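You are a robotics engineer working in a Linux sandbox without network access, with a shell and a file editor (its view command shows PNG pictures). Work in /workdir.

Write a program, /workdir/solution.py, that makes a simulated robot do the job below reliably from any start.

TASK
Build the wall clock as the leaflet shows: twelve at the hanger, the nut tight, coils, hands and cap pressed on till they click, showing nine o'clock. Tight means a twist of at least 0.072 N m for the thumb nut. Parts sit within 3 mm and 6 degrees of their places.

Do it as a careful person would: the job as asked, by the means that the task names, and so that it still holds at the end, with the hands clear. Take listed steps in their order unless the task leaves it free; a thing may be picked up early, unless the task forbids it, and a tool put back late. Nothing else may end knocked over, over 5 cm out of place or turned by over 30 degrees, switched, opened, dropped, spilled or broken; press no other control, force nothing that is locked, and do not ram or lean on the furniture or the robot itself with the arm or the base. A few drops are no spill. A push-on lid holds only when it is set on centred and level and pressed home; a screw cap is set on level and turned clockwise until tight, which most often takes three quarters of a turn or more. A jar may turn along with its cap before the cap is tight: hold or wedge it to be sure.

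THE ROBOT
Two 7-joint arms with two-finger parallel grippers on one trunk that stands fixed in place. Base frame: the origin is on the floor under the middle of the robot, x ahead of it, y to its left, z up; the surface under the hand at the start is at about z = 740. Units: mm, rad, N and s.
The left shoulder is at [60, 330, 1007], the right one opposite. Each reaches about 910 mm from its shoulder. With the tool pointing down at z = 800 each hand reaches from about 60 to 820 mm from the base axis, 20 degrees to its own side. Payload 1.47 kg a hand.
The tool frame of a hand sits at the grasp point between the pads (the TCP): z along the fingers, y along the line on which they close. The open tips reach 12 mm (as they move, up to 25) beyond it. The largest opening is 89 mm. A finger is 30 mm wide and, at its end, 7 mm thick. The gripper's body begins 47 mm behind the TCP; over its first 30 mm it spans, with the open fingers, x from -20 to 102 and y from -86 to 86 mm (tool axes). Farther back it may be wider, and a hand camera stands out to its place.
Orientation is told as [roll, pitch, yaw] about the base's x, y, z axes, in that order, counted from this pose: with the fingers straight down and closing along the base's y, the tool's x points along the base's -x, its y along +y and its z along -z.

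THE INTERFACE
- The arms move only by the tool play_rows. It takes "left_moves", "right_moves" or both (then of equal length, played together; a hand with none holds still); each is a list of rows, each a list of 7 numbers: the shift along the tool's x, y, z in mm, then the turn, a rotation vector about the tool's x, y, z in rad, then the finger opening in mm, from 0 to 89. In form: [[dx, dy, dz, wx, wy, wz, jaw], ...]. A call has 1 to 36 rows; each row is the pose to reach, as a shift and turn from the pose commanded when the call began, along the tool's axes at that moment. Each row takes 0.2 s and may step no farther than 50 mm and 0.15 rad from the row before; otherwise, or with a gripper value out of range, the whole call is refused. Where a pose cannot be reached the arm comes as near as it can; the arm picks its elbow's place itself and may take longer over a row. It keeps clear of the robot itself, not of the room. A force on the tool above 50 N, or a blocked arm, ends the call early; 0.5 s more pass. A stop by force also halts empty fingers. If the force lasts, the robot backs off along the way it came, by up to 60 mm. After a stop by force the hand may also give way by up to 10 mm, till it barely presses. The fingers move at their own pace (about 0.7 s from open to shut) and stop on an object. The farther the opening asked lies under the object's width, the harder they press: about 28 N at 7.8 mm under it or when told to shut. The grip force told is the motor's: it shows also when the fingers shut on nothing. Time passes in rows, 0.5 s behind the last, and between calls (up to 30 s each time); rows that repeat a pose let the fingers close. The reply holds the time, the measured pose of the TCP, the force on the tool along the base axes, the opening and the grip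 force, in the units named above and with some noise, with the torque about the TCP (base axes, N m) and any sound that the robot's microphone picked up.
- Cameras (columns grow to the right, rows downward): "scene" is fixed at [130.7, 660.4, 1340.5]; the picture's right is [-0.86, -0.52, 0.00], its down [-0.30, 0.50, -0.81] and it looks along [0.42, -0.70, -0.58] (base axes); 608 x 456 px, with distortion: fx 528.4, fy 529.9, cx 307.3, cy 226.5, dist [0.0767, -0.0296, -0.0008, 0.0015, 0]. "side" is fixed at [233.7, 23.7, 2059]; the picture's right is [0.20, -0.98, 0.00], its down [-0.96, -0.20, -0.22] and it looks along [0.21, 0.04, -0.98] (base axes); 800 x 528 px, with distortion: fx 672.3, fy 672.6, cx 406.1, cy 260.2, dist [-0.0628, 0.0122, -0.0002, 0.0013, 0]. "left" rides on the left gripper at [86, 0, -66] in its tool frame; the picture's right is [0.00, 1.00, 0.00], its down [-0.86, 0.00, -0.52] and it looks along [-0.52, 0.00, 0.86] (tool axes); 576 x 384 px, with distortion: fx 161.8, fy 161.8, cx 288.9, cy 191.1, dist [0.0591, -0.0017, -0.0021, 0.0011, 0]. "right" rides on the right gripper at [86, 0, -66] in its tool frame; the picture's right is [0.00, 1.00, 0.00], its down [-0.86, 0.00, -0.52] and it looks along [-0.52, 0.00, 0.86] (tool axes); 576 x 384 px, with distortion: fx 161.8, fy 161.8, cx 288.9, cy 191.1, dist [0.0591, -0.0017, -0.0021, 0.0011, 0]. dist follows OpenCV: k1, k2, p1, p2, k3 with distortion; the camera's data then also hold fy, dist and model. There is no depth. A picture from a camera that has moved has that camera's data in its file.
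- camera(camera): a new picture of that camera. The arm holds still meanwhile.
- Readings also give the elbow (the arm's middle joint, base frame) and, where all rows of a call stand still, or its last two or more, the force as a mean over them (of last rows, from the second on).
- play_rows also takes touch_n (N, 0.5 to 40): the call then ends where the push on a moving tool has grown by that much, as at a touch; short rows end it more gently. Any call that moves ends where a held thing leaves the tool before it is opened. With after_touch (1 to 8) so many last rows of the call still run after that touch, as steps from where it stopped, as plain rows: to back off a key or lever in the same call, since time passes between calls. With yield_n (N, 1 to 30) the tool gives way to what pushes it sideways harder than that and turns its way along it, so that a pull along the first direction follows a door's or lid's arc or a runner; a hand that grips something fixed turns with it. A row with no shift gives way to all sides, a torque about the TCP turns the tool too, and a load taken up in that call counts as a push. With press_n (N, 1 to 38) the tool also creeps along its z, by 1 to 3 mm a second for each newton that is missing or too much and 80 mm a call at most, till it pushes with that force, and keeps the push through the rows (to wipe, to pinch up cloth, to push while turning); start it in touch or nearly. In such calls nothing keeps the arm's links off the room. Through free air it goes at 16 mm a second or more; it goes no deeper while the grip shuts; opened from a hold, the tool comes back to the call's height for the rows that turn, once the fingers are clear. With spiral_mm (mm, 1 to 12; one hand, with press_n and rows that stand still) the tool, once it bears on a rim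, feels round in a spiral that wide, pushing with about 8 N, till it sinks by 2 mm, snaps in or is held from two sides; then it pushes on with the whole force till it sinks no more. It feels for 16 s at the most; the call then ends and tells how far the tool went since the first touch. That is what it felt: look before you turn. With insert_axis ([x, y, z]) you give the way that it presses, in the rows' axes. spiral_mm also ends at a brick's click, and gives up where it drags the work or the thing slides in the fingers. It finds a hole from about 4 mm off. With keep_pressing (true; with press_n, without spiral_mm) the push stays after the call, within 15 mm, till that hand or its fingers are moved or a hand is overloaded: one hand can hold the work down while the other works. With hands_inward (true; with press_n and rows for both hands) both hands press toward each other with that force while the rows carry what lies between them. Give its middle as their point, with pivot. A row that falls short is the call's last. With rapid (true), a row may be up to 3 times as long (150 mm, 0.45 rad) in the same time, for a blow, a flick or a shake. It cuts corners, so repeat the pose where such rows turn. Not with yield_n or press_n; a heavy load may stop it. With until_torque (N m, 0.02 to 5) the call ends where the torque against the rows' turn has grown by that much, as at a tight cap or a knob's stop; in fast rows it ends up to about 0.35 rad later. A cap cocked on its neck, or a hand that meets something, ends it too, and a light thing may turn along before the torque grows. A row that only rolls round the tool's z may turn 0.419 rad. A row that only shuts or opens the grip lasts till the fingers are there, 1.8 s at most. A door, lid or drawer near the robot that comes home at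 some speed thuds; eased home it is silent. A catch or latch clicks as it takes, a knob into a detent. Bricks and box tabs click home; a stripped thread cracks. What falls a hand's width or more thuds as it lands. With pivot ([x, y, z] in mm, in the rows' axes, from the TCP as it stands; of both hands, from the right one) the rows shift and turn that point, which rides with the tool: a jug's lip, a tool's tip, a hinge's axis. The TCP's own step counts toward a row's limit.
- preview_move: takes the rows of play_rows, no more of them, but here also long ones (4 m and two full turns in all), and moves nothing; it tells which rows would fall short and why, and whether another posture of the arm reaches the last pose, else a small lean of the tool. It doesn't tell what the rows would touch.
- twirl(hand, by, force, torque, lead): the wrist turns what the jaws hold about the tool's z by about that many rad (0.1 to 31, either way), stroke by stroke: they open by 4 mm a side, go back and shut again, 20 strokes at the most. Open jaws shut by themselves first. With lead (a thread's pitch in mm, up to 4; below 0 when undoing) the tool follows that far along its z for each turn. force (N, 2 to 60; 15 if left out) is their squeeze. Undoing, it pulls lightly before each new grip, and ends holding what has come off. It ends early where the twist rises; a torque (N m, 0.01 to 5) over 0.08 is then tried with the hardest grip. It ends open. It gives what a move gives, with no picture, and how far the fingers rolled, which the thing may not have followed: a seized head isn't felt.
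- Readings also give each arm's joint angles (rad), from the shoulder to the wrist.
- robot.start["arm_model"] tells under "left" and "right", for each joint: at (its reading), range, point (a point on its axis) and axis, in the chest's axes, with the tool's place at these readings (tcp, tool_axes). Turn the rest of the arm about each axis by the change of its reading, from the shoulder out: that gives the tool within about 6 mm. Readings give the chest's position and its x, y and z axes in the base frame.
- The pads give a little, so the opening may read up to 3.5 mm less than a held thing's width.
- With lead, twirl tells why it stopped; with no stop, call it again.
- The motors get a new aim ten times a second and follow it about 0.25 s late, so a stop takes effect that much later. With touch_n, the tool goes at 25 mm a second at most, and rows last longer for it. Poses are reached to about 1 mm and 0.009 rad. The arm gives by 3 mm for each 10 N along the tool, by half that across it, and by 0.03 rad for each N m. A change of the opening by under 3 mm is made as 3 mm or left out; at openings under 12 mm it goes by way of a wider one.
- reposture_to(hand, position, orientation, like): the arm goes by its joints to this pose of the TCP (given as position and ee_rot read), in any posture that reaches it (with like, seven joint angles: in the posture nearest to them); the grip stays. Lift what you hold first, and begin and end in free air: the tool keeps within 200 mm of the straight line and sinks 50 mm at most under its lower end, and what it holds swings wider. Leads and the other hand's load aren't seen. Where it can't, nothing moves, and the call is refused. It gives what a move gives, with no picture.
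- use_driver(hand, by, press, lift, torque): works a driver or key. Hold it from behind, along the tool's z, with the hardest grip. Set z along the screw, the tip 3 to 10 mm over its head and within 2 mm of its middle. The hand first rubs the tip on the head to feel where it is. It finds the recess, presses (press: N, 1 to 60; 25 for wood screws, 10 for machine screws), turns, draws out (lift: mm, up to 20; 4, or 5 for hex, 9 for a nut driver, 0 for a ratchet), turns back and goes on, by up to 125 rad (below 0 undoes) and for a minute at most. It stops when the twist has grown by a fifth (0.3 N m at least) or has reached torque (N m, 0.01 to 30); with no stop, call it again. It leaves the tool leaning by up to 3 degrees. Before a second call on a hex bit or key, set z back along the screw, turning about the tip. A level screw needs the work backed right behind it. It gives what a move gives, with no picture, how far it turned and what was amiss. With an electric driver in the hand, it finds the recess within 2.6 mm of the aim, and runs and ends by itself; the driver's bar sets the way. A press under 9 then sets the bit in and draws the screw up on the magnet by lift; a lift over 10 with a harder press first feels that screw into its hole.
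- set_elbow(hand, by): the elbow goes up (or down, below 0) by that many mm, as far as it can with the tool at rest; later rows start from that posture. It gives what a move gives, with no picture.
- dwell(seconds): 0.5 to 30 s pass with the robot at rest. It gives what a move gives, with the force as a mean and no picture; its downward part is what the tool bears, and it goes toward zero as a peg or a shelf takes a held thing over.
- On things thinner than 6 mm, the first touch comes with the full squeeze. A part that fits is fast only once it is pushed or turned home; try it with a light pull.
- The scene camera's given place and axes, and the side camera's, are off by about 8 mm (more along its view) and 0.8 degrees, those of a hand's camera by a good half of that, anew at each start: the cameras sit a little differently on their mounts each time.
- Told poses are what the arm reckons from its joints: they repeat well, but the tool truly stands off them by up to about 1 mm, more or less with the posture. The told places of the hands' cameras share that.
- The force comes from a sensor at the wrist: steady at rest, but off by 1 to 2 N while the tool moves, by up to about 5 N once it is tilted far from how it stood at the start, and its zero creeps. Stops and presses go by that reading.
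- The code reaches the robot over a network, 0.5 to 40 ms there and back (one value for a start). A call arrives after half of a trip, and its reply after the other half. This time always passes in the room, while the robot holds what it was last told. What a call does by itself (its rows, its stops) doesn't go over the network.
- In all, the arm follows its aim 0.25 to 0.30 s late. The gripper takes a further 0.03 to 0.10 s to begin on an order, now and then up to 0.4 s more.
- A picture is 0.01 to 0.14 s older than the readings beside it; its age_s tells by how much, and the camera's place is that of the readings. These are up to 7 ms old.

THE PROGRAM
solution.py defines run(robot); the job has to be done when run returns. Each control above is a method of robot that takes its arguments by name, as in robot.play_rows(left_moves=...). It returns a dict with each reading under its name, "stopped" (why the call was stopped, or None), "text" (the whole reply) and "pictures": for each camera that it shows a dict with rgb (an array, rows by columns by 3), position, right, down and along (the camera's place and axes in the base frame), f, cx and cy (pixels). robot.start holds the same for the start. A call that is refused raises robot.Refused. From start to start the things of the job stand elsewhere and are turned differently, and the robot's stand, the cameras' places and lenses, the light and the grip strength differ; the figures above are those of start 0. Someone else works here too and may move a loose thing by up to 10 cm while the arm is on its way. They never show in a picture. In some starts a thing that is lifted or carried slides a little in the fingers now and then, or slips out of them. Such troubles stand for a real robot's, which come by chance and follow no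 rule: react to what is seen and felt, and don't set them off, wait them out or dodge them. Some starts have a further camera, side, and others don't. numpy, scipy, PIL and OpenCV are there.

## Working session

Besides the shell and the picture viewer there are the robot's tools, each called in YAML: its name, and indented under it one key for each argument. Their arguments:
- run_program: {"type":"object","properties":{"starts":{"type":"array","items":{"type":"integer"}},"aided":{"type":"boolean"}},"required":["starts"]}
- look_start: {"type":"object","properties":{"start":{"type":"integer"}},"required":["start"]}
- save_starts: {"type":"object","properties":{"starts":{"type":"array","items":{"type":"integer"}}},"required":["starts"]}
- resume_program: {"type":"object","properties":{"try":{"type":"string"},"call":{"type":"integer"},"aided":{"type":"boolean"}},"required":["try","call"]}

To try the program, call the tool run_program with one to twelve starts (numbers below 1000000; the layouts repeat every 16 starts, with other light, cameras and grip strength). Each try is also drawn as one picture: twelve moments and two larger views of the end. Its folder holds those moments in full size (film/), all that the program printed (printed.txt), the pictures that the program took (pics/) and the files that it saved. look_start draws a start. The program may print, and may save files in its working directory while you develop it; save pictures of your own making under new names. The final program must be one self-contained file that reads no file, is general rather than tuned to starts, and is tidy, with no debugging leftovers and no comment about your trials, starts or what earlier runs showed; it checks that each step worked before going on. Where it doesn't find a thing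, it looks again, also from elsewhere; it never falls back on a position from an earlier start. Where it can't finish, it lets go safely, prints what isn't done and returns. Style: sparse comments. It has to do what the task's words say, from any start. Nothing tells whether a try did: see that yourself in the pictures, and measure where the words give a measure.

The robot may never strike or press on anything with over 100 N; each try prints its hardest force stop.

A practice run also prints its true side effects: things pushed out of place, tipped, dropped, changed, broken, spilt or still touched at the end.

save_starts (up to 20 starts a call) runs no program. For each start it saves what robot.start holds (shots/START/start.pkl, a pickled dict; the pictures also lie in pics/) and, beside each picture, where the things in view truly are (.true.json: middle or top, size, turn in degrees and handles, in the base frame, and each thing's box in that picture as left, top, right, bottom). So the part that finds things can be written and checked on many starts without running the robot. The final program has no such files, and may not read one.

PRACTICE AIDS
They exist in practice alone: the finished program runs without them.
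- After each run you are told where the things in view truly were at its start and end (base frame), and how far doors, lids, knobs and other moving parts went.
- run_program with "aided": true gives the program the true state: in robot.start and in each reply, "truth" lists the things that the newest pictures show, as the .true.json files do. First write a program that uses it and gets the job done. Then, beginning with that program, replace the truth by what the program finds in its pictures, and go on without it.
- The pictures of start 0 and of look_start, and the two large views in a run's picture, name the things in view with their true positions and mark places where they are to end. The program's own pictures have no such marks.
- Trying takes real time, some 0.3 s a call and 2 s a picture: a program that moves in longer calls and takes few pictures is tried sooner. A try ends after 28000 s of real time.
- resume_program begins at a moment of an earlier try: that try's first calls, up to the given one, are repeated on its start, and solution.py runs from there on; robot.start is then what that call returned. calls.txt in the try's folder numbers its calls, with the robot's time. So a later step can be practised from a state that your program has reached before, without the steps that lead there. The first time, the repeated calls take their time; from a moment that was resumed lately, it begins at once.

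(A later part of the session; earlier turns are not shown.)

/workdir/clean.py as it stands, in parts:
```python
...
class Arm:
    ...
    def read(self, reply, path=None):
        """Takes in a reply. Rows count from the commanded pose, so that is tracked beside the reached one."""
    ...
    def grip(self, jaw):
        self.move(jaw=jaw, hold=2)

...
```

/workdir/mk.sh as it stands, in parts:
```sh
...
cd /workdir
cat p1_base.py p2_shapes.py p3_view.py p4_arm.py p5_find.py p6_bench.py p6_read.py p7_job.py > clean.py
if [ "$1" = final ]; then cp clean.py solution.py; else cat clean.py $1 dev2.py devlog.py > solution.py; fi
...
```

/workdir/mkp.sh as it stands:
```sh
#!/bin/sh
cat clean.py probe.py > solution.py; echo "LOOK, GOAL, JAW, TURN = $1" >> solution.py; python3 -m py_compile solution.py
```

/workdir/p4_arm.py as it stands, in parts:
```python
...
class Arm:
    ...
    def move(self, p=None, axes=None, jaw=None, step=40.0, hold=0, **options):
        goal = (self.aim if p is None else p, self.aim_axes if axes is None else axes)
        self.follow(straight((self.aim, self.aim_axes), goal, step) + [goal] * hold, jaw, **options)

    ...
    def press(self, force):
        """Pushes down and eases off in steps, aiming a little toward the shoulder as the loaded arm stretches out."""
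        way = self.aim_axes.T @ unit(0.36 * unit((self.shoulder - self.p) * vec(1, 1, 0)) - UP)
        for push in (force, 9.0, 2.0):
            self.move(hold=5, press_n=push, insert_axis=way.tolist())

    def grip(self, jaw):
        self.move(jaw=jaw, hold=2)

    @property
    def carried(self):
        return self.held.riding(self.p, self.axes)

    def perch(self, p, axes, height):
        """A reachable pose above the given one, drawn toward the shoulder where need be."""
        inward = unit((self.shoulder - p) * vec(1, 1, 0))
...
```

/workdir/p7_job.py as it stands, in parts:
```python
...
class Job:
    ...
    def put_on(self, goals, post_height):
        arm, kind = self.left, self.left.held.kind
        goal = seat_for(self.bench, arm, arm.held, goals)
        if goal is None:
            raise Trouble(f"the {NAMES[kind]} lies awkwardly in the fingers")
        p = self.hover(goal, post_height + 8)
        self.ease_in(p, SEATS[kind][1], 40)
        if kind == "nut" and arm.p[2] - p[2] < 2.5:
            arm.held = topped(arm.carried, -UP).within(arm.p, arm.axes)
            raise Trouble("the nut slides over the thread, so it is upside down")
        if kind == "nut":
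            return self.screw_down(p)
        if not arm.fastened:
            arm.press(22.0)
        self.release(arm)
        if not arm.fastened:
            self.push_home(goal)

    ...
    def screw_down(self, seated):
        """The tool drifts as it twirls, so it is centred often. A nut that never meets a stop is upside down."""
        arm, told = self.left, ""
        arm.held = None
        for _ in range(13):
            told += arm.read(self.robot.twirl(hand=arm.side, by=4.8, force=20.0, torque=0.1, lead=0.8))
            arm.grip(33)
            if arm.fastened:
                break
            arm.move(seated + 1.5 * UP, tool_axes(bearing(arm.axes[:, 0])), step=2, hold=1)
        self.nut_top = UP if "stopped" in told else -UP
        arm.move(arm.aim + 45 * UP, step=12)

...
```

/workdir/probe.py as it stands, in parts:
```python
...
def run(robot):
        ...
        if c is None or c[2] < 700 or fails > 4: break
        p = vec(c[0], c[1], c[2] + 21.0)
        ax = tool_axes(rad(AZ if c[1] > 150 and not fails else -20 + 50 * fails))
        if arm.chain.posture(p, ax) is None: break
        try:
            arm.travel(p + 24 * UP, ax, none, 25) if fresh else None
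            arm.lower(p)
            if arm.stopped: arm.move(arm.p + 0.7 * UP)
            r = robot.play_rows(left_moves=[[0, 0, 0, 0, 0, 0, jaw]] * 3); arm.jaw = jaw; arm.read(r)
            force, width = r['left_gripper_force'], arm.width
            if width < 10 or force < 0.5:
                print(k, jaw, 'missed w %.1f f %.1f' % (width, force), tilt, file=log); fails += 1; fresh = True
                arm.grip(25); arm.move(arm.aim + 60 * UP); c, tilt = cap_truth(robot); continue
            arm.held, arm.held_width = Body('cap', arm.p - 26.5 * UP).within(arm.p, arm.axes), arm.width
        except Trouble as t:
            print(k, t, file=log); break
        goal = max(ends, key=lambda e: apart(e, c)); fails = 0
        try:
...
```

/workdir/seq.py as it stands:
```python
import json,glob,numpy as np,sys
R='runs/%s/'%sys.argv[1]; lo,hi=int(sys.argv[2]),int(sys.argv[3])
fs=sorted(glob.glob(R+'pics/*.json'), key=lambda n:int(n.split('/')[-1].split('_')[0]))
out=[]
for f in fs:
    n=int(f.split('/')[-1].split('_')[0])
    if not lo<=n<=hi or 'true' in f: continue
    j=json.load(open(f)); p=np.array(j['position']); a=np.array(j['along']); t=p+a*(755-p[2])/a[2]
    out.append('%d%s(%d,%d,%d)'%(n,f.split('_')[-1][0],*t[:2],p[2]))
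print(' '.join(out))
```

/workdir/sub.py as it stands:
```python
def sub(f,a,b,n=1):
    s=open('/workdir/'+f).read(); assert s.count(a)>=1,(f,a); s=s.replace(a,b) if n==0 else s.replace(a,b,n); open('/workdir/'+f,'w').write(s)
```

run_program:
  starts: [7011,5009,5001,5015]
  aided: true

```text
start 7011: the program ran to its end; ended at 568 s after 311 calls; force stops 0; side effects: none; picture: runs/060_start7011/film.png
truly, at the start (base frame, mm): clock movement middle [817.0, 176.0, 776.0], turned -86.0 degrees; pink clock face middle [693.0, 335.0, 768.0], turned -140.0 degrees; hour coil middle [525.0, 58.0, 748.0], turned 79.0 degrees; hour coil middle [532.0, -9.0, 747.0], turned -73.0 degrees; hour coil middle [632.0, 11.0, 760.0], turned -135.0 degrees; hour coil middle [643.0, -45.0, 760.0], turned -90.0 degrees; thumb nut middle [643.0, -105.0, 756.0], turned -90.0 degrees; hour hand middle [697.0, -7.0, 755.0], turned -92.0 degrees; minute hand middle [741.0, -123.0, 755.0], turned -68.0 degrees; pearl cap middle [427.0, -25.0, 746.0], turned 21.0 degrees; clock case middle [671.0, 140.0, 769.0], turned -90.0 degrees; green work board middle [693.0, 140.0, 757.0], turned -90.0 degrees
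truly, at the end (base frame, mm): clock movement middle [817.0, 176.0, 776.0], turned -86.0 degrees; pink clock face middle [693.0, 335.0, 768.0], turned -140.0 degrees; hour coil middle [525.0, 58.0, 748.0], turned 79.0 degrees; hour coil middle [532.0, -9.0, 747.0], turned -73.0 degrees; hour coil middle [632.0, 11.0, 760.0], turned -135.0 degrees; hour coil middle [643.0, -45.0, 760.0], turned -90.0 degrees; thumb nut middle [643.0, -105.0, 756.0], turned -90.0 degrees; hour hand middle [697.0, -7.0, 755.0], turned -92.0 degrees; minute hand middle [741.0, -123.0, 755.0], turned -68.0 degrees; pearl cap middle [546.0, -118.0, 746.0], turned 102.0 degrees; clock case middle [671.0, 140.0, 769.0], turned -90.0 degrees; green work board middle [693.0, 140.0, 757.0], turned -90.0 degrees
cycles 38 {0.0: [31, 2, 2]}

start 5009: the program ran to its end; ended at 107 s after 60 calls; force stops 0; side effects: none; picture: runs/060_start5009/film.png
truly, at the start (base frame, mm): clock movement middle [664.0, -41.0, 776.0], turned -80.0 degrees; pink clock face middle [593.0, 335.0, 768.0], turned -140.0 degrees; hour coil middle [431.0, 25.0, 748.0], turned 21.0 degrees; hour coil middle [407.0, -21.0, 748.0], turned -117.0 degrees; hour coil middle [535.0, 25.0, 760.0], turned -141.0 degrees; hour coil middle [543.0, -45.0, 760.0], turned -90.0 degrees; thumb nut middle [504.0, -164.0, 744.0], turned -23.0 degrees; hour hand middle [587.0, -19.0, 755.0], turned 127.0 degrees; minute hand middle [674.0, -149.0, 751.0], turned -51.0 degrees; pearl cap middle [455.0, -81.0, 758.0], turned 63.0 degrees; clock case middle [571.0, 140.0, 769.0], turned -90.0 degrees; green work board middle [593.0, 140.0, 757.0], turned -90.0 degrees
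truly, at the end (base frame, mm): clock movement middle [664.0, -41.0, 776.0], turned -80.0 degrees; pink clock face middle [593.0, 335.0, 768.0], turned -140.0 degrees; hour coil middle [431.0, 25.0, 748.0], turned 21.0 degrees; hour coil middle [407.0, -21.0, 748.0], turned -117.0 degrees; hour coil middle [535.0, 25.0, 760.0], turned -141.0 degrees; hour coil middle [543.0, -45.0, 760.0], turned -90.0 degrees; thumb nut middle [504.0, -164.0, 744.0], turned -23.0 degrees; hour hand middle [587.0, -19.0, 755.0], turned 127.0 degrees; minute hand middle [674.0, -149.0, 751.0], turned -51.0 degrees; pearl cap middle [447.0, 226.0, 746.0], turned -56.0 degrees; clock case middle [571.0, 140.0, 769.0], turned -90.0 degrees; green work board middle [593.0, 140.0, 757.0], turned -90.0 degrees; clock leaflet middle [863.0, 111.0, 873.0], turned -90.0 degrees
cycles 7 {0.0: [1, 0, 1]}

start 5001: the program ran to its end; ended at 166 s after 91 calls; force stops 0; side effects: none; picture: runs/060_start5001/film.png
truly, at the start (base frame, mm): clock movement middle [680.0, -79.0, 776.0], turned 113.0 degrees; pink clock face middle [593.0, 285.0, 768.0], turned -140.0 degrees; hour coil middle [436.0, -15.0, 748.0], turned -81.0 degrees; hour coil middle [390.0, -83.0, 748.0], turned -65.0 degrees; hour coil middle [506.0, -17.0, 760.0], turned -4.0 degrees; hour coil middle [543.0, -95.0, 760.0], turned -90.0 degrees; thumb nut middle [523.0, -160.0, 756.0], turned 123.0 degrees; hour hand middle [610.0, -72.0, 755.0], turned -98.0 degrees; minute hand middle [633.0, -153.0, 755.0], turned -84.0 degrees; pearl cap middle [331.0, -87.0, 746.0], turned -83.0 degrees; clock case middle [571.0, 90.0, 769.0], turned -90.0 degrees; green work board middle [593.0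, 90.0, 757.0], turned -90.0 degrees
truly, at the end (base frame, mm): clock movement middle [680.0, -79.0, 776.0], turned 113.0 degrees; pink clock face middle [593.0, 285.0, 768.0], turned -140.0 degrees; hour coil middle [436.0, -15.0, 748.0], turned -81.0 degrees; hour coil middle [391.0, -84.0, 748.0], turned -66.0 degrees; hour coil middle [506.0, -17.0, 760.0], turned -4.0 degrees; hour coil middle [543.0, -95.0, 760.0], turned -90.0 degrees; thumb nut middle [523.0, -160.0, 756.0], turned 123.0 degrees; hour hand middle [610.0, -72.0, 755.0], turned -98.0 degrees; minute hand middle [633.0, -153.0, 755.0], turned -84.0 degrees; pearl cap middle [376.0, -71.0, 746.0], turned -63.0 degrees; clock case middle [571.0, 90.0, 769.0], turned -90.0 degrees; green work board middle [593.0, 90.0, 757.0], turned -90.0 degrees
cycles 11 {0.0: [7, 0, 1]}

start 5015: the program ran to its end; ended at 872 s after 464 calls; force stops 0; side effects: ck cap on the floor; picture: runs/060_start5015/film.png
truly, at the start (base frame, mm): clock movement middle [765.0, 51.0, 776.0], turned 176.0 degrees; pink clock face middle [643.0, 335.0, 768.0], turned -140.0 degrees; hour coil middle [490.0, 94.0, 752.0], turned 118.0 degrees; hour coil middle [476.0, -33.0, 748.0], turned -98.0 degrees; hour coil middle [574.0, 31.0, 760.0], turned 173.0 degrees; hour coil middle [584.0, -11.0, 760.0], turned -67.0 degrees; thumb nut middle [584.0, -130.0, 756.0], turned 29.0 degrees; hour hand middle [632.0, -32.0, 755.0], turned -172.0 degrees; minute hand middle [642.0, -106.0, 755.0], turned -41.0 degrees; pearl cap middle [380.0, -70.0, 746.0], turned 10.0 degrees; clock case middle [621.0, 140.0, 769.0], turned -90.0 degrees; green work board middle [643.0, 140.0, 757.0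], turned -90.0 degrees
truly, at the end (base frame, mm): clock movement middle [765.0, 51.0, 776.0], turned 176.0 degrees; pink clock face middle [643.0, 335.0, 768.0], turned -140.0 degrees; hour coil middle [490.0, 94.0, 752.0], turned 118.0 degrees; hour coil middle [476.0, -33.0, 748.0], turned -98.0 degrees; hour coil middle [574.0, 31.0, 760.0], turned 173.0 degrees; hour coil middle [584.0, -11.0, 760.0], turned -67.0 degrees; thumb nut middle [584.0, -130.0, 756.0], turned 29.0 degrees; hour hand middle [632.0, -32.0, 755.0], turned -172.0 degrees; minute hand middle [642.0, -106.0, 755.0], turned -41.0 degrees; pearl cap middle [-127.0, 804.0, 6.0], turned 100.0 degrees; clock case middle [621.0, 140.0, 769.0], turned -90.0 degrees; green work board middle [643.0, 140.0, 757.0], turned -90.0 degrees
cycles 56 {0.0: [50, 3, 3]}
```

```bash
cd /workdir && for r in runs/060_start*; do echo $r; grep SLIP $r/events.txt | sed 's/the cap slipped in the fingers//' | cut -c1-150; done
```

```text
runs/060_start5001
7 0.0 SLIP w 12.4 f 28.1  at [399. 386. 836.] end [376. -66. 746.] tilt 0 155 dist 453 dir 172
runs/060_start5009
1 0.0 SLIP w 12.2 f 27.8  at [403. 356. 835.] end [447. 227. 746.] tilt 0 132 dist 136 dir -167
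runs/060_start5015
2 0.0 SLIP w 12.8 f 24.7  at [403. 359. 836.] end [434. 139. 746.] tilt 0 109 dist 222 dir -177
5 0.0 SLIP w 12.8 f 24.6  at [394. 400. 813.] end [410. 490. 746.] tilt 150 131 dist 92 dir -15
19 0.0 SLIP w 12.5 f 24.8  at [395. 401. 791.] end [385. 423. 746.] tilt 109 109 dist 24 dir 20
35 0.0 SLIP w 12.5 f 24.7  at [395. 400. 784.] end [376. 527. 746.] tilt 109 155 dist 128 dir 4
48 0.0 SLIP w 12.5 f 24.5  at [396. 230. 809.] end [ 462. -112.  746.] tilt 155 132 dist 349 dir -174
55 0.0 SLIP w 12.8 f 24.5  at [395. 400. 776.] end [-127.  804.    6.] tilt 131 129 dist 660 dir 47
runs/060_start7011
14 0.0 SLIP w 12.7 f 27.5  at [403. 277. 835.] end [399. 246. 746.] tilt 0 0 dist 31 dir 168
17 0.0 SLIP w 12.7 f 27.7  at [405. 340. 835.] end [444. 601. 746.] tilt 0 132 dist 263 dir -13
29 0.0 SLIP w 12.7 f 28.0 gone at [395. 400. 792.] end [398. 435. 746.] tilt 180 0 dist 35 dir -10
34 0.0 SLIP w 12.3 f 28.5  at [396. 233. 836.] end [ 546. -118.  746.] tilt 0 92 dist 381 dir -162
```

```bash
cd /workdir && cat > q14.py <<'E'
import glob, re, pickle, collections, numpy as np, os
KIND = {'coil': 'hour coil', 'nut': 'thumb nut', 'cap': 'pearl cap', 'hour hand': 'hour hand', 'minute hand': 'minute hand', 'movement': 'clock movement'}
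res = collections.defaultdict(list)
for f in sorted(glob.glob('runs/0[2-5]*/out.txt')):
    L = open(f).read().splitlines(); run = f.split('/')[1]
    for i, l in enumerate(L):
        m = re.match(r'Once more, as the (.*) slipped', l)
        if not m or m[1] not in KIND: continue
        short = m[1].split()[0]
        ex = [x for x in L[i:i+60] if f'examine {short} at' in x]
        if not ex: continue
        at = np.array(re.search(r'at \[(.*?)\]', ex[0])[1].split(), float)
        got = next((x for x in ex if '-> None' not in x), None)
        d = np.nan if got is None else np.hypot(*(np.array(re.search(r'-> \w+ p\[(.*?)\]', got)[1].split(), float) - at)[:2])
        res[short].append((round(d) if d == d else -1, run))
for k, v in res.items(): print(k, len(v), sorted(d for d, _ in v), [r for d, r in v if d > 70 or d < 0])
E
python3 q14.py; sed -n 214,222p p6_bench.py
```

```text
movement 36 [-1, -1, -1, 3, 6, 6, 7, 9, 10, 10, 10, 10, 10, 11, 11, 12, 12, 12, 12, 13, 13, 13, 13, 14, 14, 15, 15, 15, 16, 16, 17, 17, 17, 19, 25, 51] ['024_start0', '024_start14', '025_start17']
coil 31 [0, 0, 0, 0, 1, 1, 1, 1, 1, 1, 1, 1, 1, 2, 2, 2, 2, 3, 4, 5, 8, 11, 11, 15, 16, 18, 19, 20, 26, 28, 31] []
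hour 17 [4, 6, 9, 10, 10, 11, 11, 13, 14, 14, 15, 15, 15, 20, 23, 32, 38] []
cap 9 [0, 3, 19, 28, 37, 39, 40, 64, 89] ['020_start7']
minute 20 [8, 14, 14, 15, 16, 17, 17, 18, 18, 19, 19, 20, 25, 27, 33, 39, 39, 45, 70, 149] ['024_start15']
nut 21 [0, 0, 0, 1, 1, 1, 4, 8, 11, 12, 13, 17, 20, 21, 25, 27, 33, 35, 36, 38, 61] []
    acrosses = (0,) if grip or body.kind == "nut" else (8.5, -8.5) if body.kind == "coil" else (0, 7.5, -7.5)
    for spare, across, axes in itertools.product((4, 1), acrosses, choices):
        squared = Body(body.kind, body.p, spin(UP * bearing(axes[:, 0]))) if body.kind in ROUND else body
        grasp = Grasp(squared, axes, across, (grip or grip_of(body))[2], spare, grip)
        if grasp.fits(bench) and seat_for(bench, arm, grasp.held, goals, body):
            return grasp
    return None
```

```bash
cd /workdir && python3 - <<'E'
from sub import sub
sub('probe.py', """            r = robot.play_rows(left_moves=[[0, 0, 0, 0, 0, 0, jaw]] * 3); arm.jaw = jaw; arm.read(r)
""", """            arm.grip(0); w0 = arm.width
            if jaw[1] and w0 > 9: arm.grip(w0 + jaw[1])
            r = robot.play_rows(left_moves=[[0, 0, 0, 0, 0, 0, max(w0 - jaw[0], 0)]] * 3); arm.jaw = max(w0 - jaw[0], 0); arm.read(r)
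""")
E
cat clean.py probe.py > solution.py; echo "CYCLES, JAWS = 12, ((1.3, 0), (1.3, 4), (0.8, 0), (0.8, 4))" >> solution.py; python3 -m py_compile solution.py
```

```text
(no output)
```

run_program:
  starts: [5008]
  aided: true

```text
start 5008: the program ran to its end; ended at 226 s after 125 calls; force stops 0; side effects: none; picture: runs/061_start5008/film.png
truly, at the start (base frame, mm): clock movement middle [706.0, -112.0, 776.0], turned 91.0 degrees; pink clock face middle [593.0, 285.0, 768.0], turned -140.0 degrees; hour coil middle [438.0, 20.0, 748.0], turned -64.0 degrees; hour coil middle [426.0, -100.0, 747.0], turned -155.0 degrees; hour coil middle [543.0, -35.0, 760.0], turned -90.0 degrees; hour coil middle [543.0, -95.0, 760.0], turned -90.0 degrees; thumb nut middle [519.0, -138.0, 756.0], turned 101.0 degrees; hour hand middle [610.0, -72.0, 755.0], turned -98.0 degrees; minute hand middle [638.0, -193.0, 755.0], turned -141.0 degrees; pearl cap middle [361.0, -47.0, 746.0], turned -148.0 degrees; clock case middle [571.0, 90.0, 769.0], turned -90.0 degrees; green work board middle [593.0, 90.0, 757.0], turned -90.0 degrees
truly, at the end (base frame, mm): clock movement middle [706.0, -112.0, 776.0], turned 91.0 degrees; pink clock face middle [593.0, 285.0, 768.0], turned -140.0 degrees; hour coil middle [438.0, 20.0, 748.0], turned -64.0 degrees; hour coil middle [426.0, -100.0, 747.0], turned -155.0 degrees; hour coil middle [543.0, -35.0, 760.0], turned -90.0 degrees; hour coil middle [543.0, -95.0, 760.0], turned -90.0 degrees; thumb nut middle [519.0, -138.0, 756.0], turned 101.0 degrees; hour hand middle [610.0, -72.0, 755.0], turned -98.0 degrees; minute hand middle [638.0, -193.0, 755.0], turned -141.0 degrees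; pearl cap middle [395.0, 229.0, 746.0], turned -34.0 degrees; clock case middle [571.0, 90.0, 769.0], turned -90.0 degrees; green work board middle [593.0, 90.0, 757.0], turned -90.0 degrees
cycles 11 {(1.3, 0): [3, 0, 0], (1.3, 4): [3, 0, 0], (0.8, 0): [3, 0, 0], (0.8, 4): [3, 0, 0]}
```

```bash
cd /workdir && cat runs/061_start5008/events.txt | cut -c1-150; head -24 runs/061_start5008/calls.txt | tail -16 | tr '\n' ';'
```

```text
0 (1.3, 0) ok w 12.8 f 16.1 off [-0.  0.  0.] tilt 0 4
1 (1.3, 4) ok w 12.8 f 18.0 off [0. 0. 1.] tilt 0 0
2 (0.8, 0) ok w 12.8 f 2.2 off [1. 0. 0.] tilt 0 0
3 (0.8, 4) ok w 12.8 f 2.3 off [-1.  0.  1.] tilt 0 2
4 (1.3, 0) ok w 12.8 f 16.0 off [-0.  1.  0.] tilt 0 1
5 (1.3, 4) ok w 12.8 f 16.0 off [ 1.  1. -1.] tilt 0 0
6 (0.8, 0) ok w 12.8 f 2.0 off [1. 1. 1.] tilt 0 7
7 (0.8, 4) ok w 12.8 f 2.4 off [ 0. -0. -0.] tilt 0 3
8 (1.3, 0) ok w 12.8 f 16.7 off [ 1. -0.  0.] tilt 0 0
9 (1.3, 4) ok w 12.8 f 16.3 off [-0. -0. -0.] tilt 0 0
10 (0.8, 0) ok w 12.8 f 2.1 off [ 1. -0. -0.] tilt 0 1
11 (0.8, 4) ok w 12.8 f 2.6 off [-0. -0. -0.] tilt 0 2
9 21.4 s play_rows;10 23.0 s play_rows;11 24.1 s play_rows;12 32.0 s play_rows;13 33.5 s play_rows;14 33.5 s camera;15 38.1 s play_rows;16 39.4 s play_rows;17 39.4 s camera;18 40.3 s play_rows;19 41.9 s play_rows;20 43.2 s play_rows;21 44.3 s play_rows;22 45.4 s play_rows;23 46.6 s play_rows;24 47.8 s reposture_to;
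```

```bash
cd /workdir && python3 - <<'E'
from sub import sub
sub('p4_arm.py', '''        self.move(jaw=jaw, hold=2)
''', '''        self.move(jaw=jaw, hold=2)

    def shut_on(self, part):
        """The round cap is held gently, as fingers that drive on would shoot it away if it slid."""
        self.grip(0)
        if part.kind == "cap" and self.width > 9:
            self.grip(self.width - 1.4)
''')
sub('p7_job.py', '''        arm.grip(0)
        if abs(arm.width - width) > 2.5:''', '''        arm.shut_on(body)
        if abs(arm.width - width) > 2.5:''')
sub('p7_job.py', '''            arm.held = None
            arm.grip(0)
            peaks''', '''            arm.held = None
            arm.shut_on(held)
            peaks''')
sub('p7_job.py', '''        if not arm.fastened:
            arm.press(22.0)
''', '''        if not arm.fastened:
            arm.grip(0)
            arm.press(22.0)
''')
E
./mk.sh final && awk 'length>120' solution.py | wc -l && cp solution.py bak_final/solution_062.py && md5sum solution.py && diff bak_final/solution_053.py solution.py; sed -n '/^def held_as_seen/,/^def on_post/p' p6_read.py
```

```text
0
fcda6deba455f128664eb8dc3597dffa  solution.py
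566a567,572
>     def shut_on(self, part):
>         """The round cap is held gently, as fingers that drive on would shoot it away if it slid."""
>         self.grip(0)
>         if part.kind == "cap" and self.width > 9:
>             self.grip(self.width - 1.4)
> 
1623c1629
<         arm.grip(0)
---
>         arm.shut_on(body)
1831a1838
>             arm.grip(0)
1898c1905
<             arm.grip(0)
---
>             arm.shut_on(held)
def held_as_seen(body, view):
    """How the part lies in the fingers, where it can have sunk and turned but hardly shifted."""
    kind, sinks = body.kind, np.arange(-12, 3, 0.4)[:, None] * UP
    if kind == "dial":
        seen = fit(body.copy(), [view], (3, 2, 1.2, 0.8, 0.8))
    else:
        turning, point = kind in (*POINTING, "movement"), body.world(GRIPS[kind][1])
        turns = np.radians(np.arange(-30, 31, 2)) if turning else [0]
        seen = best_of(slide(Body(kind, body.p, spin(UP * turn) @ body.axes), [view], sinks) for turn in turns)
        hinges = [hinge(seen, point, axis) for axis in (UP, view.tool[:, 1]) if turning]
        fit(seen, [view], (1.5, 1, 0.8), np.array([FREE[2], np.r_[view.tool[:, 1], 0, 0, 0], *hinges]))
    askew = seen.tilt > rad(6) or abs(wrap(seen.yaw - body.yaw)) > rad(14)
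    if askew or seen.score < 0.2 or np.linalg.norm(seen.p - body.p) > (7 if kind == "movement" else 2.8):
        raise Trouble(f"the {NAMES[kind]} has slid in the fingers")
    if kind in ("dial", "movement"):
        return seen
    return Body(kind, vec(*body.p[:2], seen.p[2]), spin(UP * seen.yaw))


def on_post(kind, seat, views, clock):
```

run_program:
  starts: [8000,8001,8002,8003,8004,8005,8006,8007,8008,8009,8010,8011]

```text
start 8000: the program ran to its end; ended at 1429 s after 557 calls; force stops 0; side effects: none; picture: runs/062_start8000/film.png
truly, at the start (base frame, mm): clock movement middle [706.0, -112.0, 776.0], turned 91.0 degrees; pink clock face middle [593.0, 285.0, 768.0], turned -140.0 degrees; hour coil middle [438.0, 20.0, 748.0], turned -64.0 degrees; hour coil middle [426.0, -100.0, 747.0], turned -155.0 degrees; hour coil middle [543.0, -35.0, 760.0], turned -90.0 degrees; hour coil middle [543.0, -95.0, 760.0], turned -90.0 degrees; thumb nut middle [519.0, -138.0, 756.0], turned 101.0 degrees; hour hand middle [610.0, -72.0, 755.0], turned -98.0 degrees; minute hand middle [638.0, -193.0, 755.0], turned -141.0 degrees; pearl cap middle [361.0, -47.0, 746.0], turned -148.0 degrees; clock case middle [571.0, 90.0, 769.0], turned -90.0 degrees; green work board middle [593.0, 90.0, 757.0], turned -90.0 degrees
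truly, at the end (base frame, mm): clock movement middle [548.0, 91.0, 785.0], turned -91.0 degrees; pink clock face middle [556.0, 91.0, 782.0], turned -91.0 degrees; hour coil middle [497.0, 92.0, 788.0], turned 157.0 degrees; hour coil middle [556.0, 31.0, 788.0], turned -102.0 degrees; hour coil middle [617.0, 90.0, 788.0], turned -78.0 degrees; hour coil middle [558.0, 151.0, 788.0], turned 45.0 degrees; thumb nut middle [556.0, 91.0, 784.0], turned 100.0 degrees; hour hand middle [557.0, 104.0, 793.0], turned -92.0 degrees; minute hand middle [576.0, 91.0, 801.0], turned -91.0 degrees; pearl cap middle [556.0, 91.0, 810.0], turned -139.0 degrees
The clock is built.

start 8001: the program ran to its end; ended at 1564 s after 602 calls; force stops 0; side effects: none; picture: runs/062_start8001/film.png
truly, at the start (base frame, mm): clock movement middle [664.0, -41.0, 776.0], turned -80.0 degrees; pink clock face middle [593.0, 335.0, 768.0], turned -140.0 degrees; hour coil middle [431.0, 25.0, 748.0], turned 21.0 degrees; hour coil middle [407.0, -21.0, 748.0], turned -117.0 degrees; hour coil middle [535.0, 25.0, 760.0], turned -141.0 degrees; hour coil middle [543.0, -45.0, 760.0], turned -90.0 degrees; thumb nut middle [504.0, -164.0, 744.0], turned -23.0 degrees; hour hand middle [587.0, -19.0, 755.0], turned 127.0 degrees; minute hand middle [674.0, -149.0, 751.0], turned -51.0 degrees; pearl cap middle [455.0, -81.0, 758.0], turned 63.0 degrees; clock case middle [571.0, 140.0, 769.0], turned -90.0 degrees; green work board middle [593.0, 140.0, 757.0], turned -90.0 degrees
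truly, at the end (base frame, mm): clock movement middle [550.0, 142.0, 785.0], turned -91.0 degrees; pink clock face middle [557.0, 142.0, 782.0], turned -90.0 degrees; hour coil middle [557.0, 82.0, 788.0], turned -35.0 degrees; hour coil middle [498.0, 143.0, 788.0], turned 111.0 degrees; hour coil middle [559.0, 202.0, 788.0], turned -31.0 degrees; hour coil middle [618.0, 141.0, 788.0], turned -46.0 degrees; thumb nut middle [558.0, 142.0, 784.0], turned -69.0 degrees; hour hand middle [558.0, 155.0, 793.0], turned -92.0 degrees; minute hand middle [578.0, 142.0, 801.0], turned -90.0 degrees; pearl cap middle [558.0, 142.0, 810.0], turned 94.0 degrees; clock case middle [571.0, 142.0, 769.0], turned -91.0 degrees
Once more, as the nut slides over the thread, so it is upside down
The clock is built.

start 8002: the program ran to its end; ended at 1694 s after 664 calls; force stops 0; side effects: none; picture: runs/062_start8002/film.png
truly, at the start (base frame, mm): clock movement middle [707.0, -38.0, 776.0], turned 69.0 degrees; pink clock face middle [593.0, 285.0, 768.0], turned -140.0 degrees; hour coil middle [488.0, -35.0, 760.0], turned -90.0 degrees; hour coil middle [458.0, -90.0, 760.0], turned 149.0 degrees; hour coil middle [543.0, -35.0, 760.0], turned -90.0 degrees; hour coil middle [543.0, -95.0, 760.0], turned -90.0 degrees; thumb nut middle [543.0, -155.0, 756.0], turned -90.0 degrees; hour hand middle [669.0, -134.0, 755.0], turned 19.0 degrees; minute hand middle [587.0, -193.0, 754.0], turned -15.0 degrees; pearl cap middle [441.0, -169.0, 746.0], turned 109.0 degrees; clock case middle [571.0, 90.0, 769.0], turned -90.0 degrees; green work board middle [593.0, 90.0, 757.0], turned -90.0 degrees
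truly, at the end (base frame, mm): clock movement middle [549.0, 91.0, 785.0], turned -90.0 degrees; pink clock face middle [557.0, 91.0, 782.0], turned -90.0 degrees; hour coil middle [557.0, 150.0, 788.0], turned 83.0 degrees; hour coil middle [618.0, 91.0, 788.0], turned -158.0 degrees; hour coil middle [558.0, 30.0, 788.0], turned -158.0 degrees; hour coil middle [498.0, 90.0, 788.0], turned 135.0 degrees; thumb nut middle [557.0, 91.0, 784.0], turned -86.0 degrees; hour hand middle [556.0, 103.0, 793.0], turned -87.0 degrees; minute hand middle [577.0, 91.0, 801.0], turned -89.0 degrees; pearl cap middle [557.0, 91.0, 810.0], turned -26.0 degrees
The clock is built.

start 8003: the program ran to its end; ended at 1595 s after 610 calls; force stops 0; side effects: none; picture: runs/062_start8003/film.png
truly, at the start (base frame, mm): clock movement middle [817.0, 175.0, 776.0], turned -86.0 degrees; pink clock face middle [693.0, 335.0, 768.0], turned -140.0 degrees; hour coil middle [525.0, 58.0, 748.0], turned 78.0 degrees; hour coil middle [532.0, -9.0, 747.0], turned -73.0 degrees; hour coil middle [632.0, 11.0, 760.0], turned -135.0 degrees; hour coil middle [643.0, -45.0, 760.0], turned -90.0 degrees; thumb nut middle [643.0, -105.0, 756.0], turned -90.0 degrees; hour hand middle [697.0, -8.0, 755.0], turned -92.0 degrees; minute hand middle [740.0, -123.0, 755.0], turned -68.0 degrees; pearl cap middle [427.0, -25.0, 746.0], turned 21.0 degrees; clock case middle [671.0, 140.0, 769.0], turned -90.0 degrees
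truly, at the end (base frame, mm): clock movement middle [649.0, 141.0, 785.0], turned -91.0 degrees; pink clock face middle [656.0, 141.0, 782.0], turned -91.0 degrees; hour coil middle [597.0, 141.0, 788.0], turned -69.0 degrees; hour coil middle [656.0, 81.0, 788.0], turned 22.0 degrees; hour coil middle [717.0, 140.0, 788.0], turned -112.0 degrees; hour coil middle [658.0, 201.0, 788.0], turned 21.0 degrees; thumb nut middle [657.0, 141.0, 784.0], turned 151.0 degrees; hour hand middle [658.0, 153.0, 793.0], turned -93.0 degrees; minute hand middle [677.0, 140.0, 801.0], turned -92.0 degrees; pearl cap middle [657.0, 141.0, 810.0], turned 52.0 degrees
The clock is built.

start 8004: the program ran to its end; ended at 1503 s after 585 calls; force stops 0; side effects: none; picture: runs/062_start8004/film.png
truly, at the start (base frame, mm): clock movement middle [714.0, -14.0, 776.0], turned -5.0 degrees; pink clock face middle [593.0, 335.0, 768.0], turned -140.0 degrees; hour coil middle [420.0, -5.0, 748.0], turned -25.0 degrees; hour coil middle [409.0, -71.0, 748.0], turned -153.0 degrees; hour coil middle [543.0, 15.0, 760.0], turned -90.0 degrees; hour coil middle [543.0, -45.0, 760.0], turned -90.0 degrees; thumb nut middle [543.0, -105.0, 756.0], turned -90.0 degrees; hour hand middle [610.0, -23.0, 755.0], turned -98.0 degrees; minute hand middle [665.0, -101.0, 755.0], turned -43.0 degrees; pearl cap middle [523.0, -155.0, 746.0], turned 96.0 degrees; clock case middle [571.0, 140.0, 769.0], turned -90.0 degrees; green work board middle [593.0, 140.0, 757.0], turned -90.0 degrees
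truly, at the end (base frame, mm): clock movement middle [547.0, 140.0, 785.0], turned -90.0 degrees; pink clock face middle [555.0, 140.0, 782.0], turned -90.0 degrees; hour coil middle [556.0, 80.0, 788.0], turned -68.0 degrees; hour coil middle [496.0, 140.0, 788.0], turned 67.0 degrees; hour coil middle [616.0, 140.0, 788.0], turned -68.0 degrees; hour coil middle [556.0, 200.0, 788.0], turned 45.0 degrees; thumb nut middle [555.0, 140.0, 784.0], turned -74.0 degrees; hour hand middle [556.0, 152.0, 793.0], turned -91.0 degrees; minute hand middle [575.0, 140.0, 801.0], turned -91.0 degrees; pearl cap middle [555.0, 140.0, 810.0], turned 52.0 degrees; clock case middle [569.0, 140.0, 769.0], turned -90.0 degrees
Once more, as the grip missed the minute hand
The clock is built.

start 8005: the program ran to its end; ended at 1476 s after 581 calls; force stops 0; side effects: none; picture: runs/062_start8005/film.png
truly, at the start (base frame, mm): clock movement middle [760.0, -33.0, 776.0], turned 41.0 degrees; pink clock face middle [643.0, 335.0, 768.0], turned -140.0 degrees; hour coil middle [470.0, 106.0, 748.0], turned 8.0 degrees; hour coil middle [473.0, -34.0, 748.0], turned 92.0 degrees; hour coil middle [593.0, 15.0, 760.0], turned -90.0 degrees; hour coil middle [561.0, -37.0, 760.0], turned -33.0 degrees; thumb nut middle [593.0, -105.0, 756.0], turned -90.0 degrees; hour hand middle [660.0, -22.0, 755.0], turned -98.0 degrees; minute hand middle [660.0, -93.0, 755.0], turned 50.0 degrees; pearl cap middle [507.0, -99.0, 758.0], turned 28.0 degrees; clock case middle [621.0, 140.0, 769.0], turned -90.0 degrees; green work board middle [643.0, 140.0, 757.0], turned -90.0 degrees
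truly, at the end (base frame, mm): clock movement middle [598.0, 140.0, 785.0], turned -91.0 degrees; pink clock face middle [606.0, 141.0, 782.0], turned -89.0 degrees; hour coil middle [547.0, 140.0, 788.0], turned -157.0 degrees; hour coil middle [667.0, 141.0, 788.0], turned 136.0 degrees; hour coil middle [606.0, 200.0, 788.0], turned 22.0 degrees; hour coil middle [607.0, 80.0, 788.0], turned -175.0 degrees; thumb nut middle [606.0, 140.0, 784.0], turned -73.0 degrees; hour hand middle [606.0, 153.0, 793.0], turned -90.0 degrees; minute hand middle [626.0, 141.0, 801.0], turned -88.0 degrees; pearl cap middle [606.0, 140.0, 810.0], turned 55.0 degrees
The clock is built.

start 8006: the program ran to its end; ended at 1386 s after 541 calls; force stops 0; side effects: none; picture: runs/062_start8006/film.png
truly, at the start (base frame, mm): clock movement middle [717.0, -24.0, 776.0], turned 174.0 degrees; pink clock face middle [643.0, 335.0, 768.0], turned -140.0 degrees; hour coil middle [478.0, 85.0, 748.0], turned 75.0 degrees; hour coil middle [517.0, -16.0, 760.0], turned 160.0 degrees; hour coil middle [563.0, 20.0, 760.0], turned 180.0 degrees; hour coil middle [593.0, -45.0, 760.0], turned -90.0 degrees; thumb nut middle [593.0, -105.0, 756.0], turned -90.0 degrees; hour hand middle [660.0, -23.0, 755.0], turned -98.0 degrees; minute hand middle [636.0, -101.0, 755.0], turned -149.0 degrees; pearl cap middle [552.0, -164.0, 746.0], turned -73.0 degrees; clock case middle [621.0, 140.0, 769.0], turned -90.0 degrees; green work board middle [643.0, 140.0, 757.0], turned -90.0 degrees
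truly, at the end (base frame, mm): clock movement middle [598.0, 141.0, 785.0], turned -90.0 degrees; pink clock face middle [607.0, 141.0, 782.0], turned -90.0 degrees; hour coil middle [667.0, 141.0, 788.0], turned 125.0 degrees; hour coil middle [607.0, 201.0, 788.0], turned -60.0 degrees; hour coil middle [607.0, 81.0, 788.0], turned 112.0 degrees; hour coil middle [547.0, 141.0, 788.0], turned 111.0 degrees; thumb nut middle [606.0, 141.0, 784.0], turned -95.0 degrees; hour hand middle [606.0, 154.0, 793.0], turned -89.0 degrees; minute hand middle [626.0, 141.0, 801.0], turned -91.0 degrees; pearl cap middle [606.0, 141.0, 810.0], turned 8.0 degrees
The clock is built.

start 8007: the program ran to its end; ended at 1592 s after 631 calls; force stops 0; side effects: none; picture: runs/062_start8007/film.png
truly, at the start (base frame, mm): clock movement middle [765.0, 51.0, 776.0], turned 176.0 degrees; pink clock face middle [643.0, 335.0, 768.0], turned -140.0 degrees; hour coil middle [490.0, 94.0, 752.0], turned 118.0 degrees; hour coil middle [476.0, -33.0, 748.0], turned -98.0 degrees; hour coil middle [574.0, 31.0, 760.0], turned 173.0 degrees; hour coil middle [584.0, -11.0, 760.0], turned -67.0 degrees; thumb nut middle [584.0, -130.0, 756.0], turned 29.0 degrees; hour hand middle [632.0, -32.0, 755.0], turned -172.0 degrees; minute hand middle [642.0, -106.0, 755.0], turned -41.0 degrees; pearl cap middle [380.0, -70.0, 746.0], turned 10.0 degrees; clock case middle [621.0, 140.0, 769.0], turned -90.0 degrees; green work board middle [643.0, 140.0, 757.0], turned -90.0 degrees
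truly, at the end (base frame, mm): clock movement middle [600.0, 140.0, 785.0], turned -90.0 degrees; pink clock face middle [608.0, 141.0, 782.0], turned -89.0 degrees; hour coil middle [608.0, 200.0, 788.0], turned 23.0 degrees; hour coil middle [609.0, 80.0, 788.0], turned -149.0 degrees; hour coil middle [669.0, 141.0, 788.0], turned -99.0 degrees; hour coil middle [549.0, 140.0, 788.0], turned 149.0 degrees; thumb nut middle [608.0, 140.0, 784.0], turned 30.0 degrees; hour hand middle [608.0, 153.0, 793.0], turned -90.0 degrees; minute hand middle [628.0, 141.0, 801.0], turned -90.0 degrees; pearl cap middle [608.0, 140.0, 810.0], turned 44.0 degrees
Once more, as the coil has slid in the fingers
The clock is built.

start 8008: the program ran to its end; ended at 1527 s after 583 calls; force stops 0; side effects: none; picture: runs/062_start8008/film.png
truly, at the start (base frame, mm): clock movement middle [733.0, 7.0, 776.0], turned 12.0 degrees; pink clock face middle [643.0, 335.0, 768.0], turned -140.0 degrees; hour coil middle [514.0, 9.0, 760.0], turned -94.0 degrees; hour coil middle [548.0, -71.0, 760.0], turned 31.0 degrees; hour coil middle [593.0, 15.0, 760.0], turned -90.0 degrees; hour coil middle [593.0, -45.0, 760.0], turned -90.0 degrees; thumb nut middle [593.0, -105.0, 756.0], turned -90.0 degrees; hour hand middle [631.0, -29.0, 755.0], turned 94.0 degrees; minute hand middle [738.0, -104.0, 755.0], turned -60.0 degrees; pearl cap middle [599.0, -179.0, 746.0], turned -72.0 degrees; clock case middle [621.0, 140.0, 769.0], turned -90.0 degrees; green work board middle [643.0, 140.0, 757.0], turned -90.0 degrees
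truly, at the end (base frame, mm): clock movement middle [597.0, 140.0, 785.0], turned -90.0 degrees; pink clock face middle [605.0, 141.0, 782.0], turned -90.0 degrees; hour coil middle [666.0, 141.0, 788.0], turned -67.0 degrees; hour coil middle [546.0, 140.0, 788.0], turned -112.0 degrees; hour coil middle [606.0, 80.0, 788.0], turned -111.0 degrees; hour coil middle [606.0, 200.0, 788.0], turned 1.0 degrees; thumb nut middle [605.0, 140.0, 784.0], turned -73.0 degrees; hour hand middle [605.0, 153.0, 793.0], turned -91.0 degrees; minute hand middle [625.0, 141.0, 801.0], turned -90.0 degrees; pearl cap middle [605.0, 140.0, 810.0], turned -125.0 degrees
The clock is built.

start 8009: the program ran to its end; ended at 1447 s after 578 calls; force stops 0; side effects: none; picture: runs/062_start8009/film.png
truly, at the start (base frame, mm): clock movement middle [680.0, -79.0, 776.0], turned 113.0 degrees; pink clock face middle [593.0, 285.0, 768.0], turned -140.0 degrees; hour coil middle [436.0, -15.0, 748.0], turned -81.0 degrees; hour coil middle [390.0, -83.0, 748.0], turned -65.0 degrees; hour coil middle [506.0, -17.0, 760.0], turned -4.0 degrees; hour coil middle [543.0, -95.0, 760.0], turned -90.0 degrees; thumb nut middle [523.0, -160.0, 756.0], turned 123.0 degrees; hour hand middle [610.0, -72.0, 755.0], turned -98.0 degrees; minute hand middle [633.0, -153.0, 755.0], turned -84.0 degrees; pearl cap middle [331.0, -87.0, 746.0], turned -83.0 degrees; clock case middle [571.0, 90.0, 769.0], turned -90.0 degrees; green work board middle [593.0, 90.0, 757.0], turned -90.0 degrees
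truly, at the end (base frame, mm): clock movement middle [548.0, 91.0, 785.0], turned -91.0 degrees; pink clock face middle [555.0, 91.0, 782.0], turned -90.0 degrees; hour coil middle [616.0, 90.0, 788.0], turned -67.0 degrees; hour coil middle [556.0, 30.0, 788.0], turned -112.0 degrees; hour coil middle [496.0, 91.0, 788.0], turned -143.0 degrees; hour coil middle [556.0, 150.0, 788.0], turned 45.0 degrees; thumb nut middle [556.0, 90.0, 784.0], turned 127.0 degrees; hour hand middle [556.0, 103.0, 793.0], turned -92.0 degrees; minute hand middle [576.0, 90.0, 801.0], turned -91.0 degrees; pearl cap middle [556.0, 90.0, 810.0], turned -55.0 degrees
Once more, as the face slipped in the fingers
Once more, as the coil has slid in the fingers
The clock is built.

start 8010: the program ran to its end; ended at 1691 s after 681 calls; force stops 0; side effects: none; picture: runs/062_start8010/film.png
truly, at the start (base frame, mm): clock movement middle [763.0, 160.0, 776.0], turned 24.0 degrees; pink clock face middle [643.0, 335.0, 768.0], turned -140.0 degrees; hour coil middle [483.0, -9.0, 748.0], turned 17.0 degrees; hour coil middle [520.0, -52.0, 760.0], turned 154.0 degrees; hour coil middle [593.0, 15.0, 760.0], turned -90.0 degrees; hour coil middle [564.0, -40.0, 760.0], turned 110.0 degrees; thumb nut middle [548.0, -137.0, 756.0], turned -118.0 degrees; hour hand middle [656.0, -41.0, 755.0], turned -41.0 degrees; minute hand middle [686.0, -126.0, 755.0], turned -96.0 degrees; pearl cap middle [356.0, -45.0, 746.0], turned -52.0 degrees; clock case middle [621.0, 140.0, 769.0], turned -90.0 degrees; green work board middle [643.0, 140.0, 757.0], turned -90.0 degrees
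truly, at the end (base frame, mm): clock movement middle [600.0, 141.0, 785.0], turned -90.0 degrees; pink clock face middle [607.0, 141.0, 782.0], turned -90.0 degrees; hour coil middle [608.0, 81.0, 788.0], turned -66.0 degrees; hour coil middle [668.0, 141.0, 788.0], turned -158.0 degrees; hour coil middle [608.0, 201.0, 788.0], turned 24.0 degrees; hour coil middle [548.0, 140.0, 788.0], turned -46.0 degrees; thumb nut middle [608.0, 141.0, 784.0], turned -112.0 degrees; hour hand middle [608.0, 153.0, 793.0], turned -90.0 degrees; minute hand middle [628.0, 141.0, 801.0], turned -90.0 degrees; pearl cap middle [608.0, 141.0, 810.0], turned -21.0 degrees
Once more, as the coil slipped in the fingers
Once more, as the hour hand has slid in the fingers
Once more, as the hour hand has slid in the fingers
Once more, as the hour hand has slid in the fingers
Once more, as the hour hand has slid in the fingers
Once more, as the hour hand has slid in the fingers
The clock is built.

start 8011: the program ran to its end; ended at 1537 s after 595 calls; force stops 0; side effects: none; picture: runs/062_start8011/film.png
truly, at the start (base frame, mm): clock movement middle [754.0, -119.0, 776.0], turned 29.0 degrees; pink clock face middle [643.0, 235.0, 768.0], turned -140.0 degrees; hour coil middle [473.0, -2.0, 748.0], turned -100.0 degrees; hour coil middle [541.0, -106.0, 760.0], turned -50.0 degrees; hour coil middle [593.0, -85.0, 760.0], turned -90.0 degrees; hour coil middle [593.0, -145.0, 760.0], turned -90.0 degrees; thumb nut middle [561.0, -216.0, 756.0], turned 151.0 degrees; hour hand middle [655.0, -127.0, 755.0], turned 68.0 degrees; minute hand middle [617.0, -190.0, 755.0], turned 110.0 degrees; pearl cap middle [470.0, -195.0, 746.0], turned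 88.0 degrees; clock case middle [621.0, 40.0, 769.0], turned -90.0 degrees; green work board middle [643.0, 40.0, 757.0], turned -90.0 degrees
truly, at the end (base frame, mm): clock movement middle [599.0, 40.0, 785.0], turned -89.0 degrees; pink clock face middle [607.0, 40.0, 782.0], turned -89.0 degrees; hour coil middle [668.0, 41.0, 788.0], turned -61.0 degrees; hour coil middle [548.0, 39.0, 788.0], turned 172.0 degrees; hour coil middle [607.0, 100.0, 788.0], turned 46.0 degrees; hour coil middle [608.0, -20.0, 788.0], turned -135.0 degrees; thumb nut middle [607.0, 41.0, 784.0], turned 29.0 degrees; hour hand middle [607.0, 53.0, 793.0], turned -90.0 degrees; minute hand middle [627.0, 41.0, 801.0], turned -90.0 degrees; pearl cap middle [607.0, 41.0, 810.0], turned 155.0 degrees
The clock is built.
```

```bash
cd /workdir && python3 seq.py 062_start8010 400 660 | tr ' ' '\n' | awk -F'[(,)]' '{printf "%s(%s,%s,%s) ", $1,$2,$3,$4}' | fold -w 4000
```

```text
405l(676,203,868) 407l(522,172,867) 409l(626,52,868) 411l(626,52,868) 414l(521,172,868) 416l(676,202,868) 420r(673,-17,827) 422r(678,-51,856) 424r(669,-31,856) 428r(678,-82,826) 433l(676,-59,869) 438l(608,149,909) 448l(676,202,868) 450l(521,172,868) 452l(625,52,868) 454l(559,14,855) 458l(533,-7,826) 461l(530,18,827) 463l(593,-22,827) 467l(584,-11,869) 472l(608,147,909) 480l(676,202,868) 482l(522,172,868) 484l(625,53,868) 489l(559,15,855) 491l(533,-7,827) 493l(529,18,827) 495l(593,-22,827) 499l(580,-15,869) 504l(608,148,909) 513l(676,202,868) 515l(522,172,868) 517l(625,53,868) 521l(603,5,854) 523l(563,-22,827) 525l(586,12,827) 527l(620,-10,826) 529l(613,-28,869) 534l(608,149,910) 545l(676,202,868) 547l(521,172,867) 549l(625,53,868) 551l(603,5,854) 555l(563,-22,827) 557l(585,12,827) 559l(620,-9,826) 563l(580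,-15,869) 569l(609,134,909) 580l(675,201,868) 582l(522,172,868) 584l(624,54,867) 586l(604,4,855) 588l(564,-22,827) 590l(586,13,827) 592l(620,-9,826) 596l(603,-15,869) 602l(608,134,909) 616l(625,53,868) 618l(522,171,868) 620l(676,202,868) 624l(677,203,868) 626l(521,171,868) 628l(625,53,868) 633r(683,-96,827) 636r(643,-110,827) 638r(656,-151,828) 640r(696,-136,827) 644r(653,-121,868) 655l(603,5,854) 657l(562,-22,827) 
```

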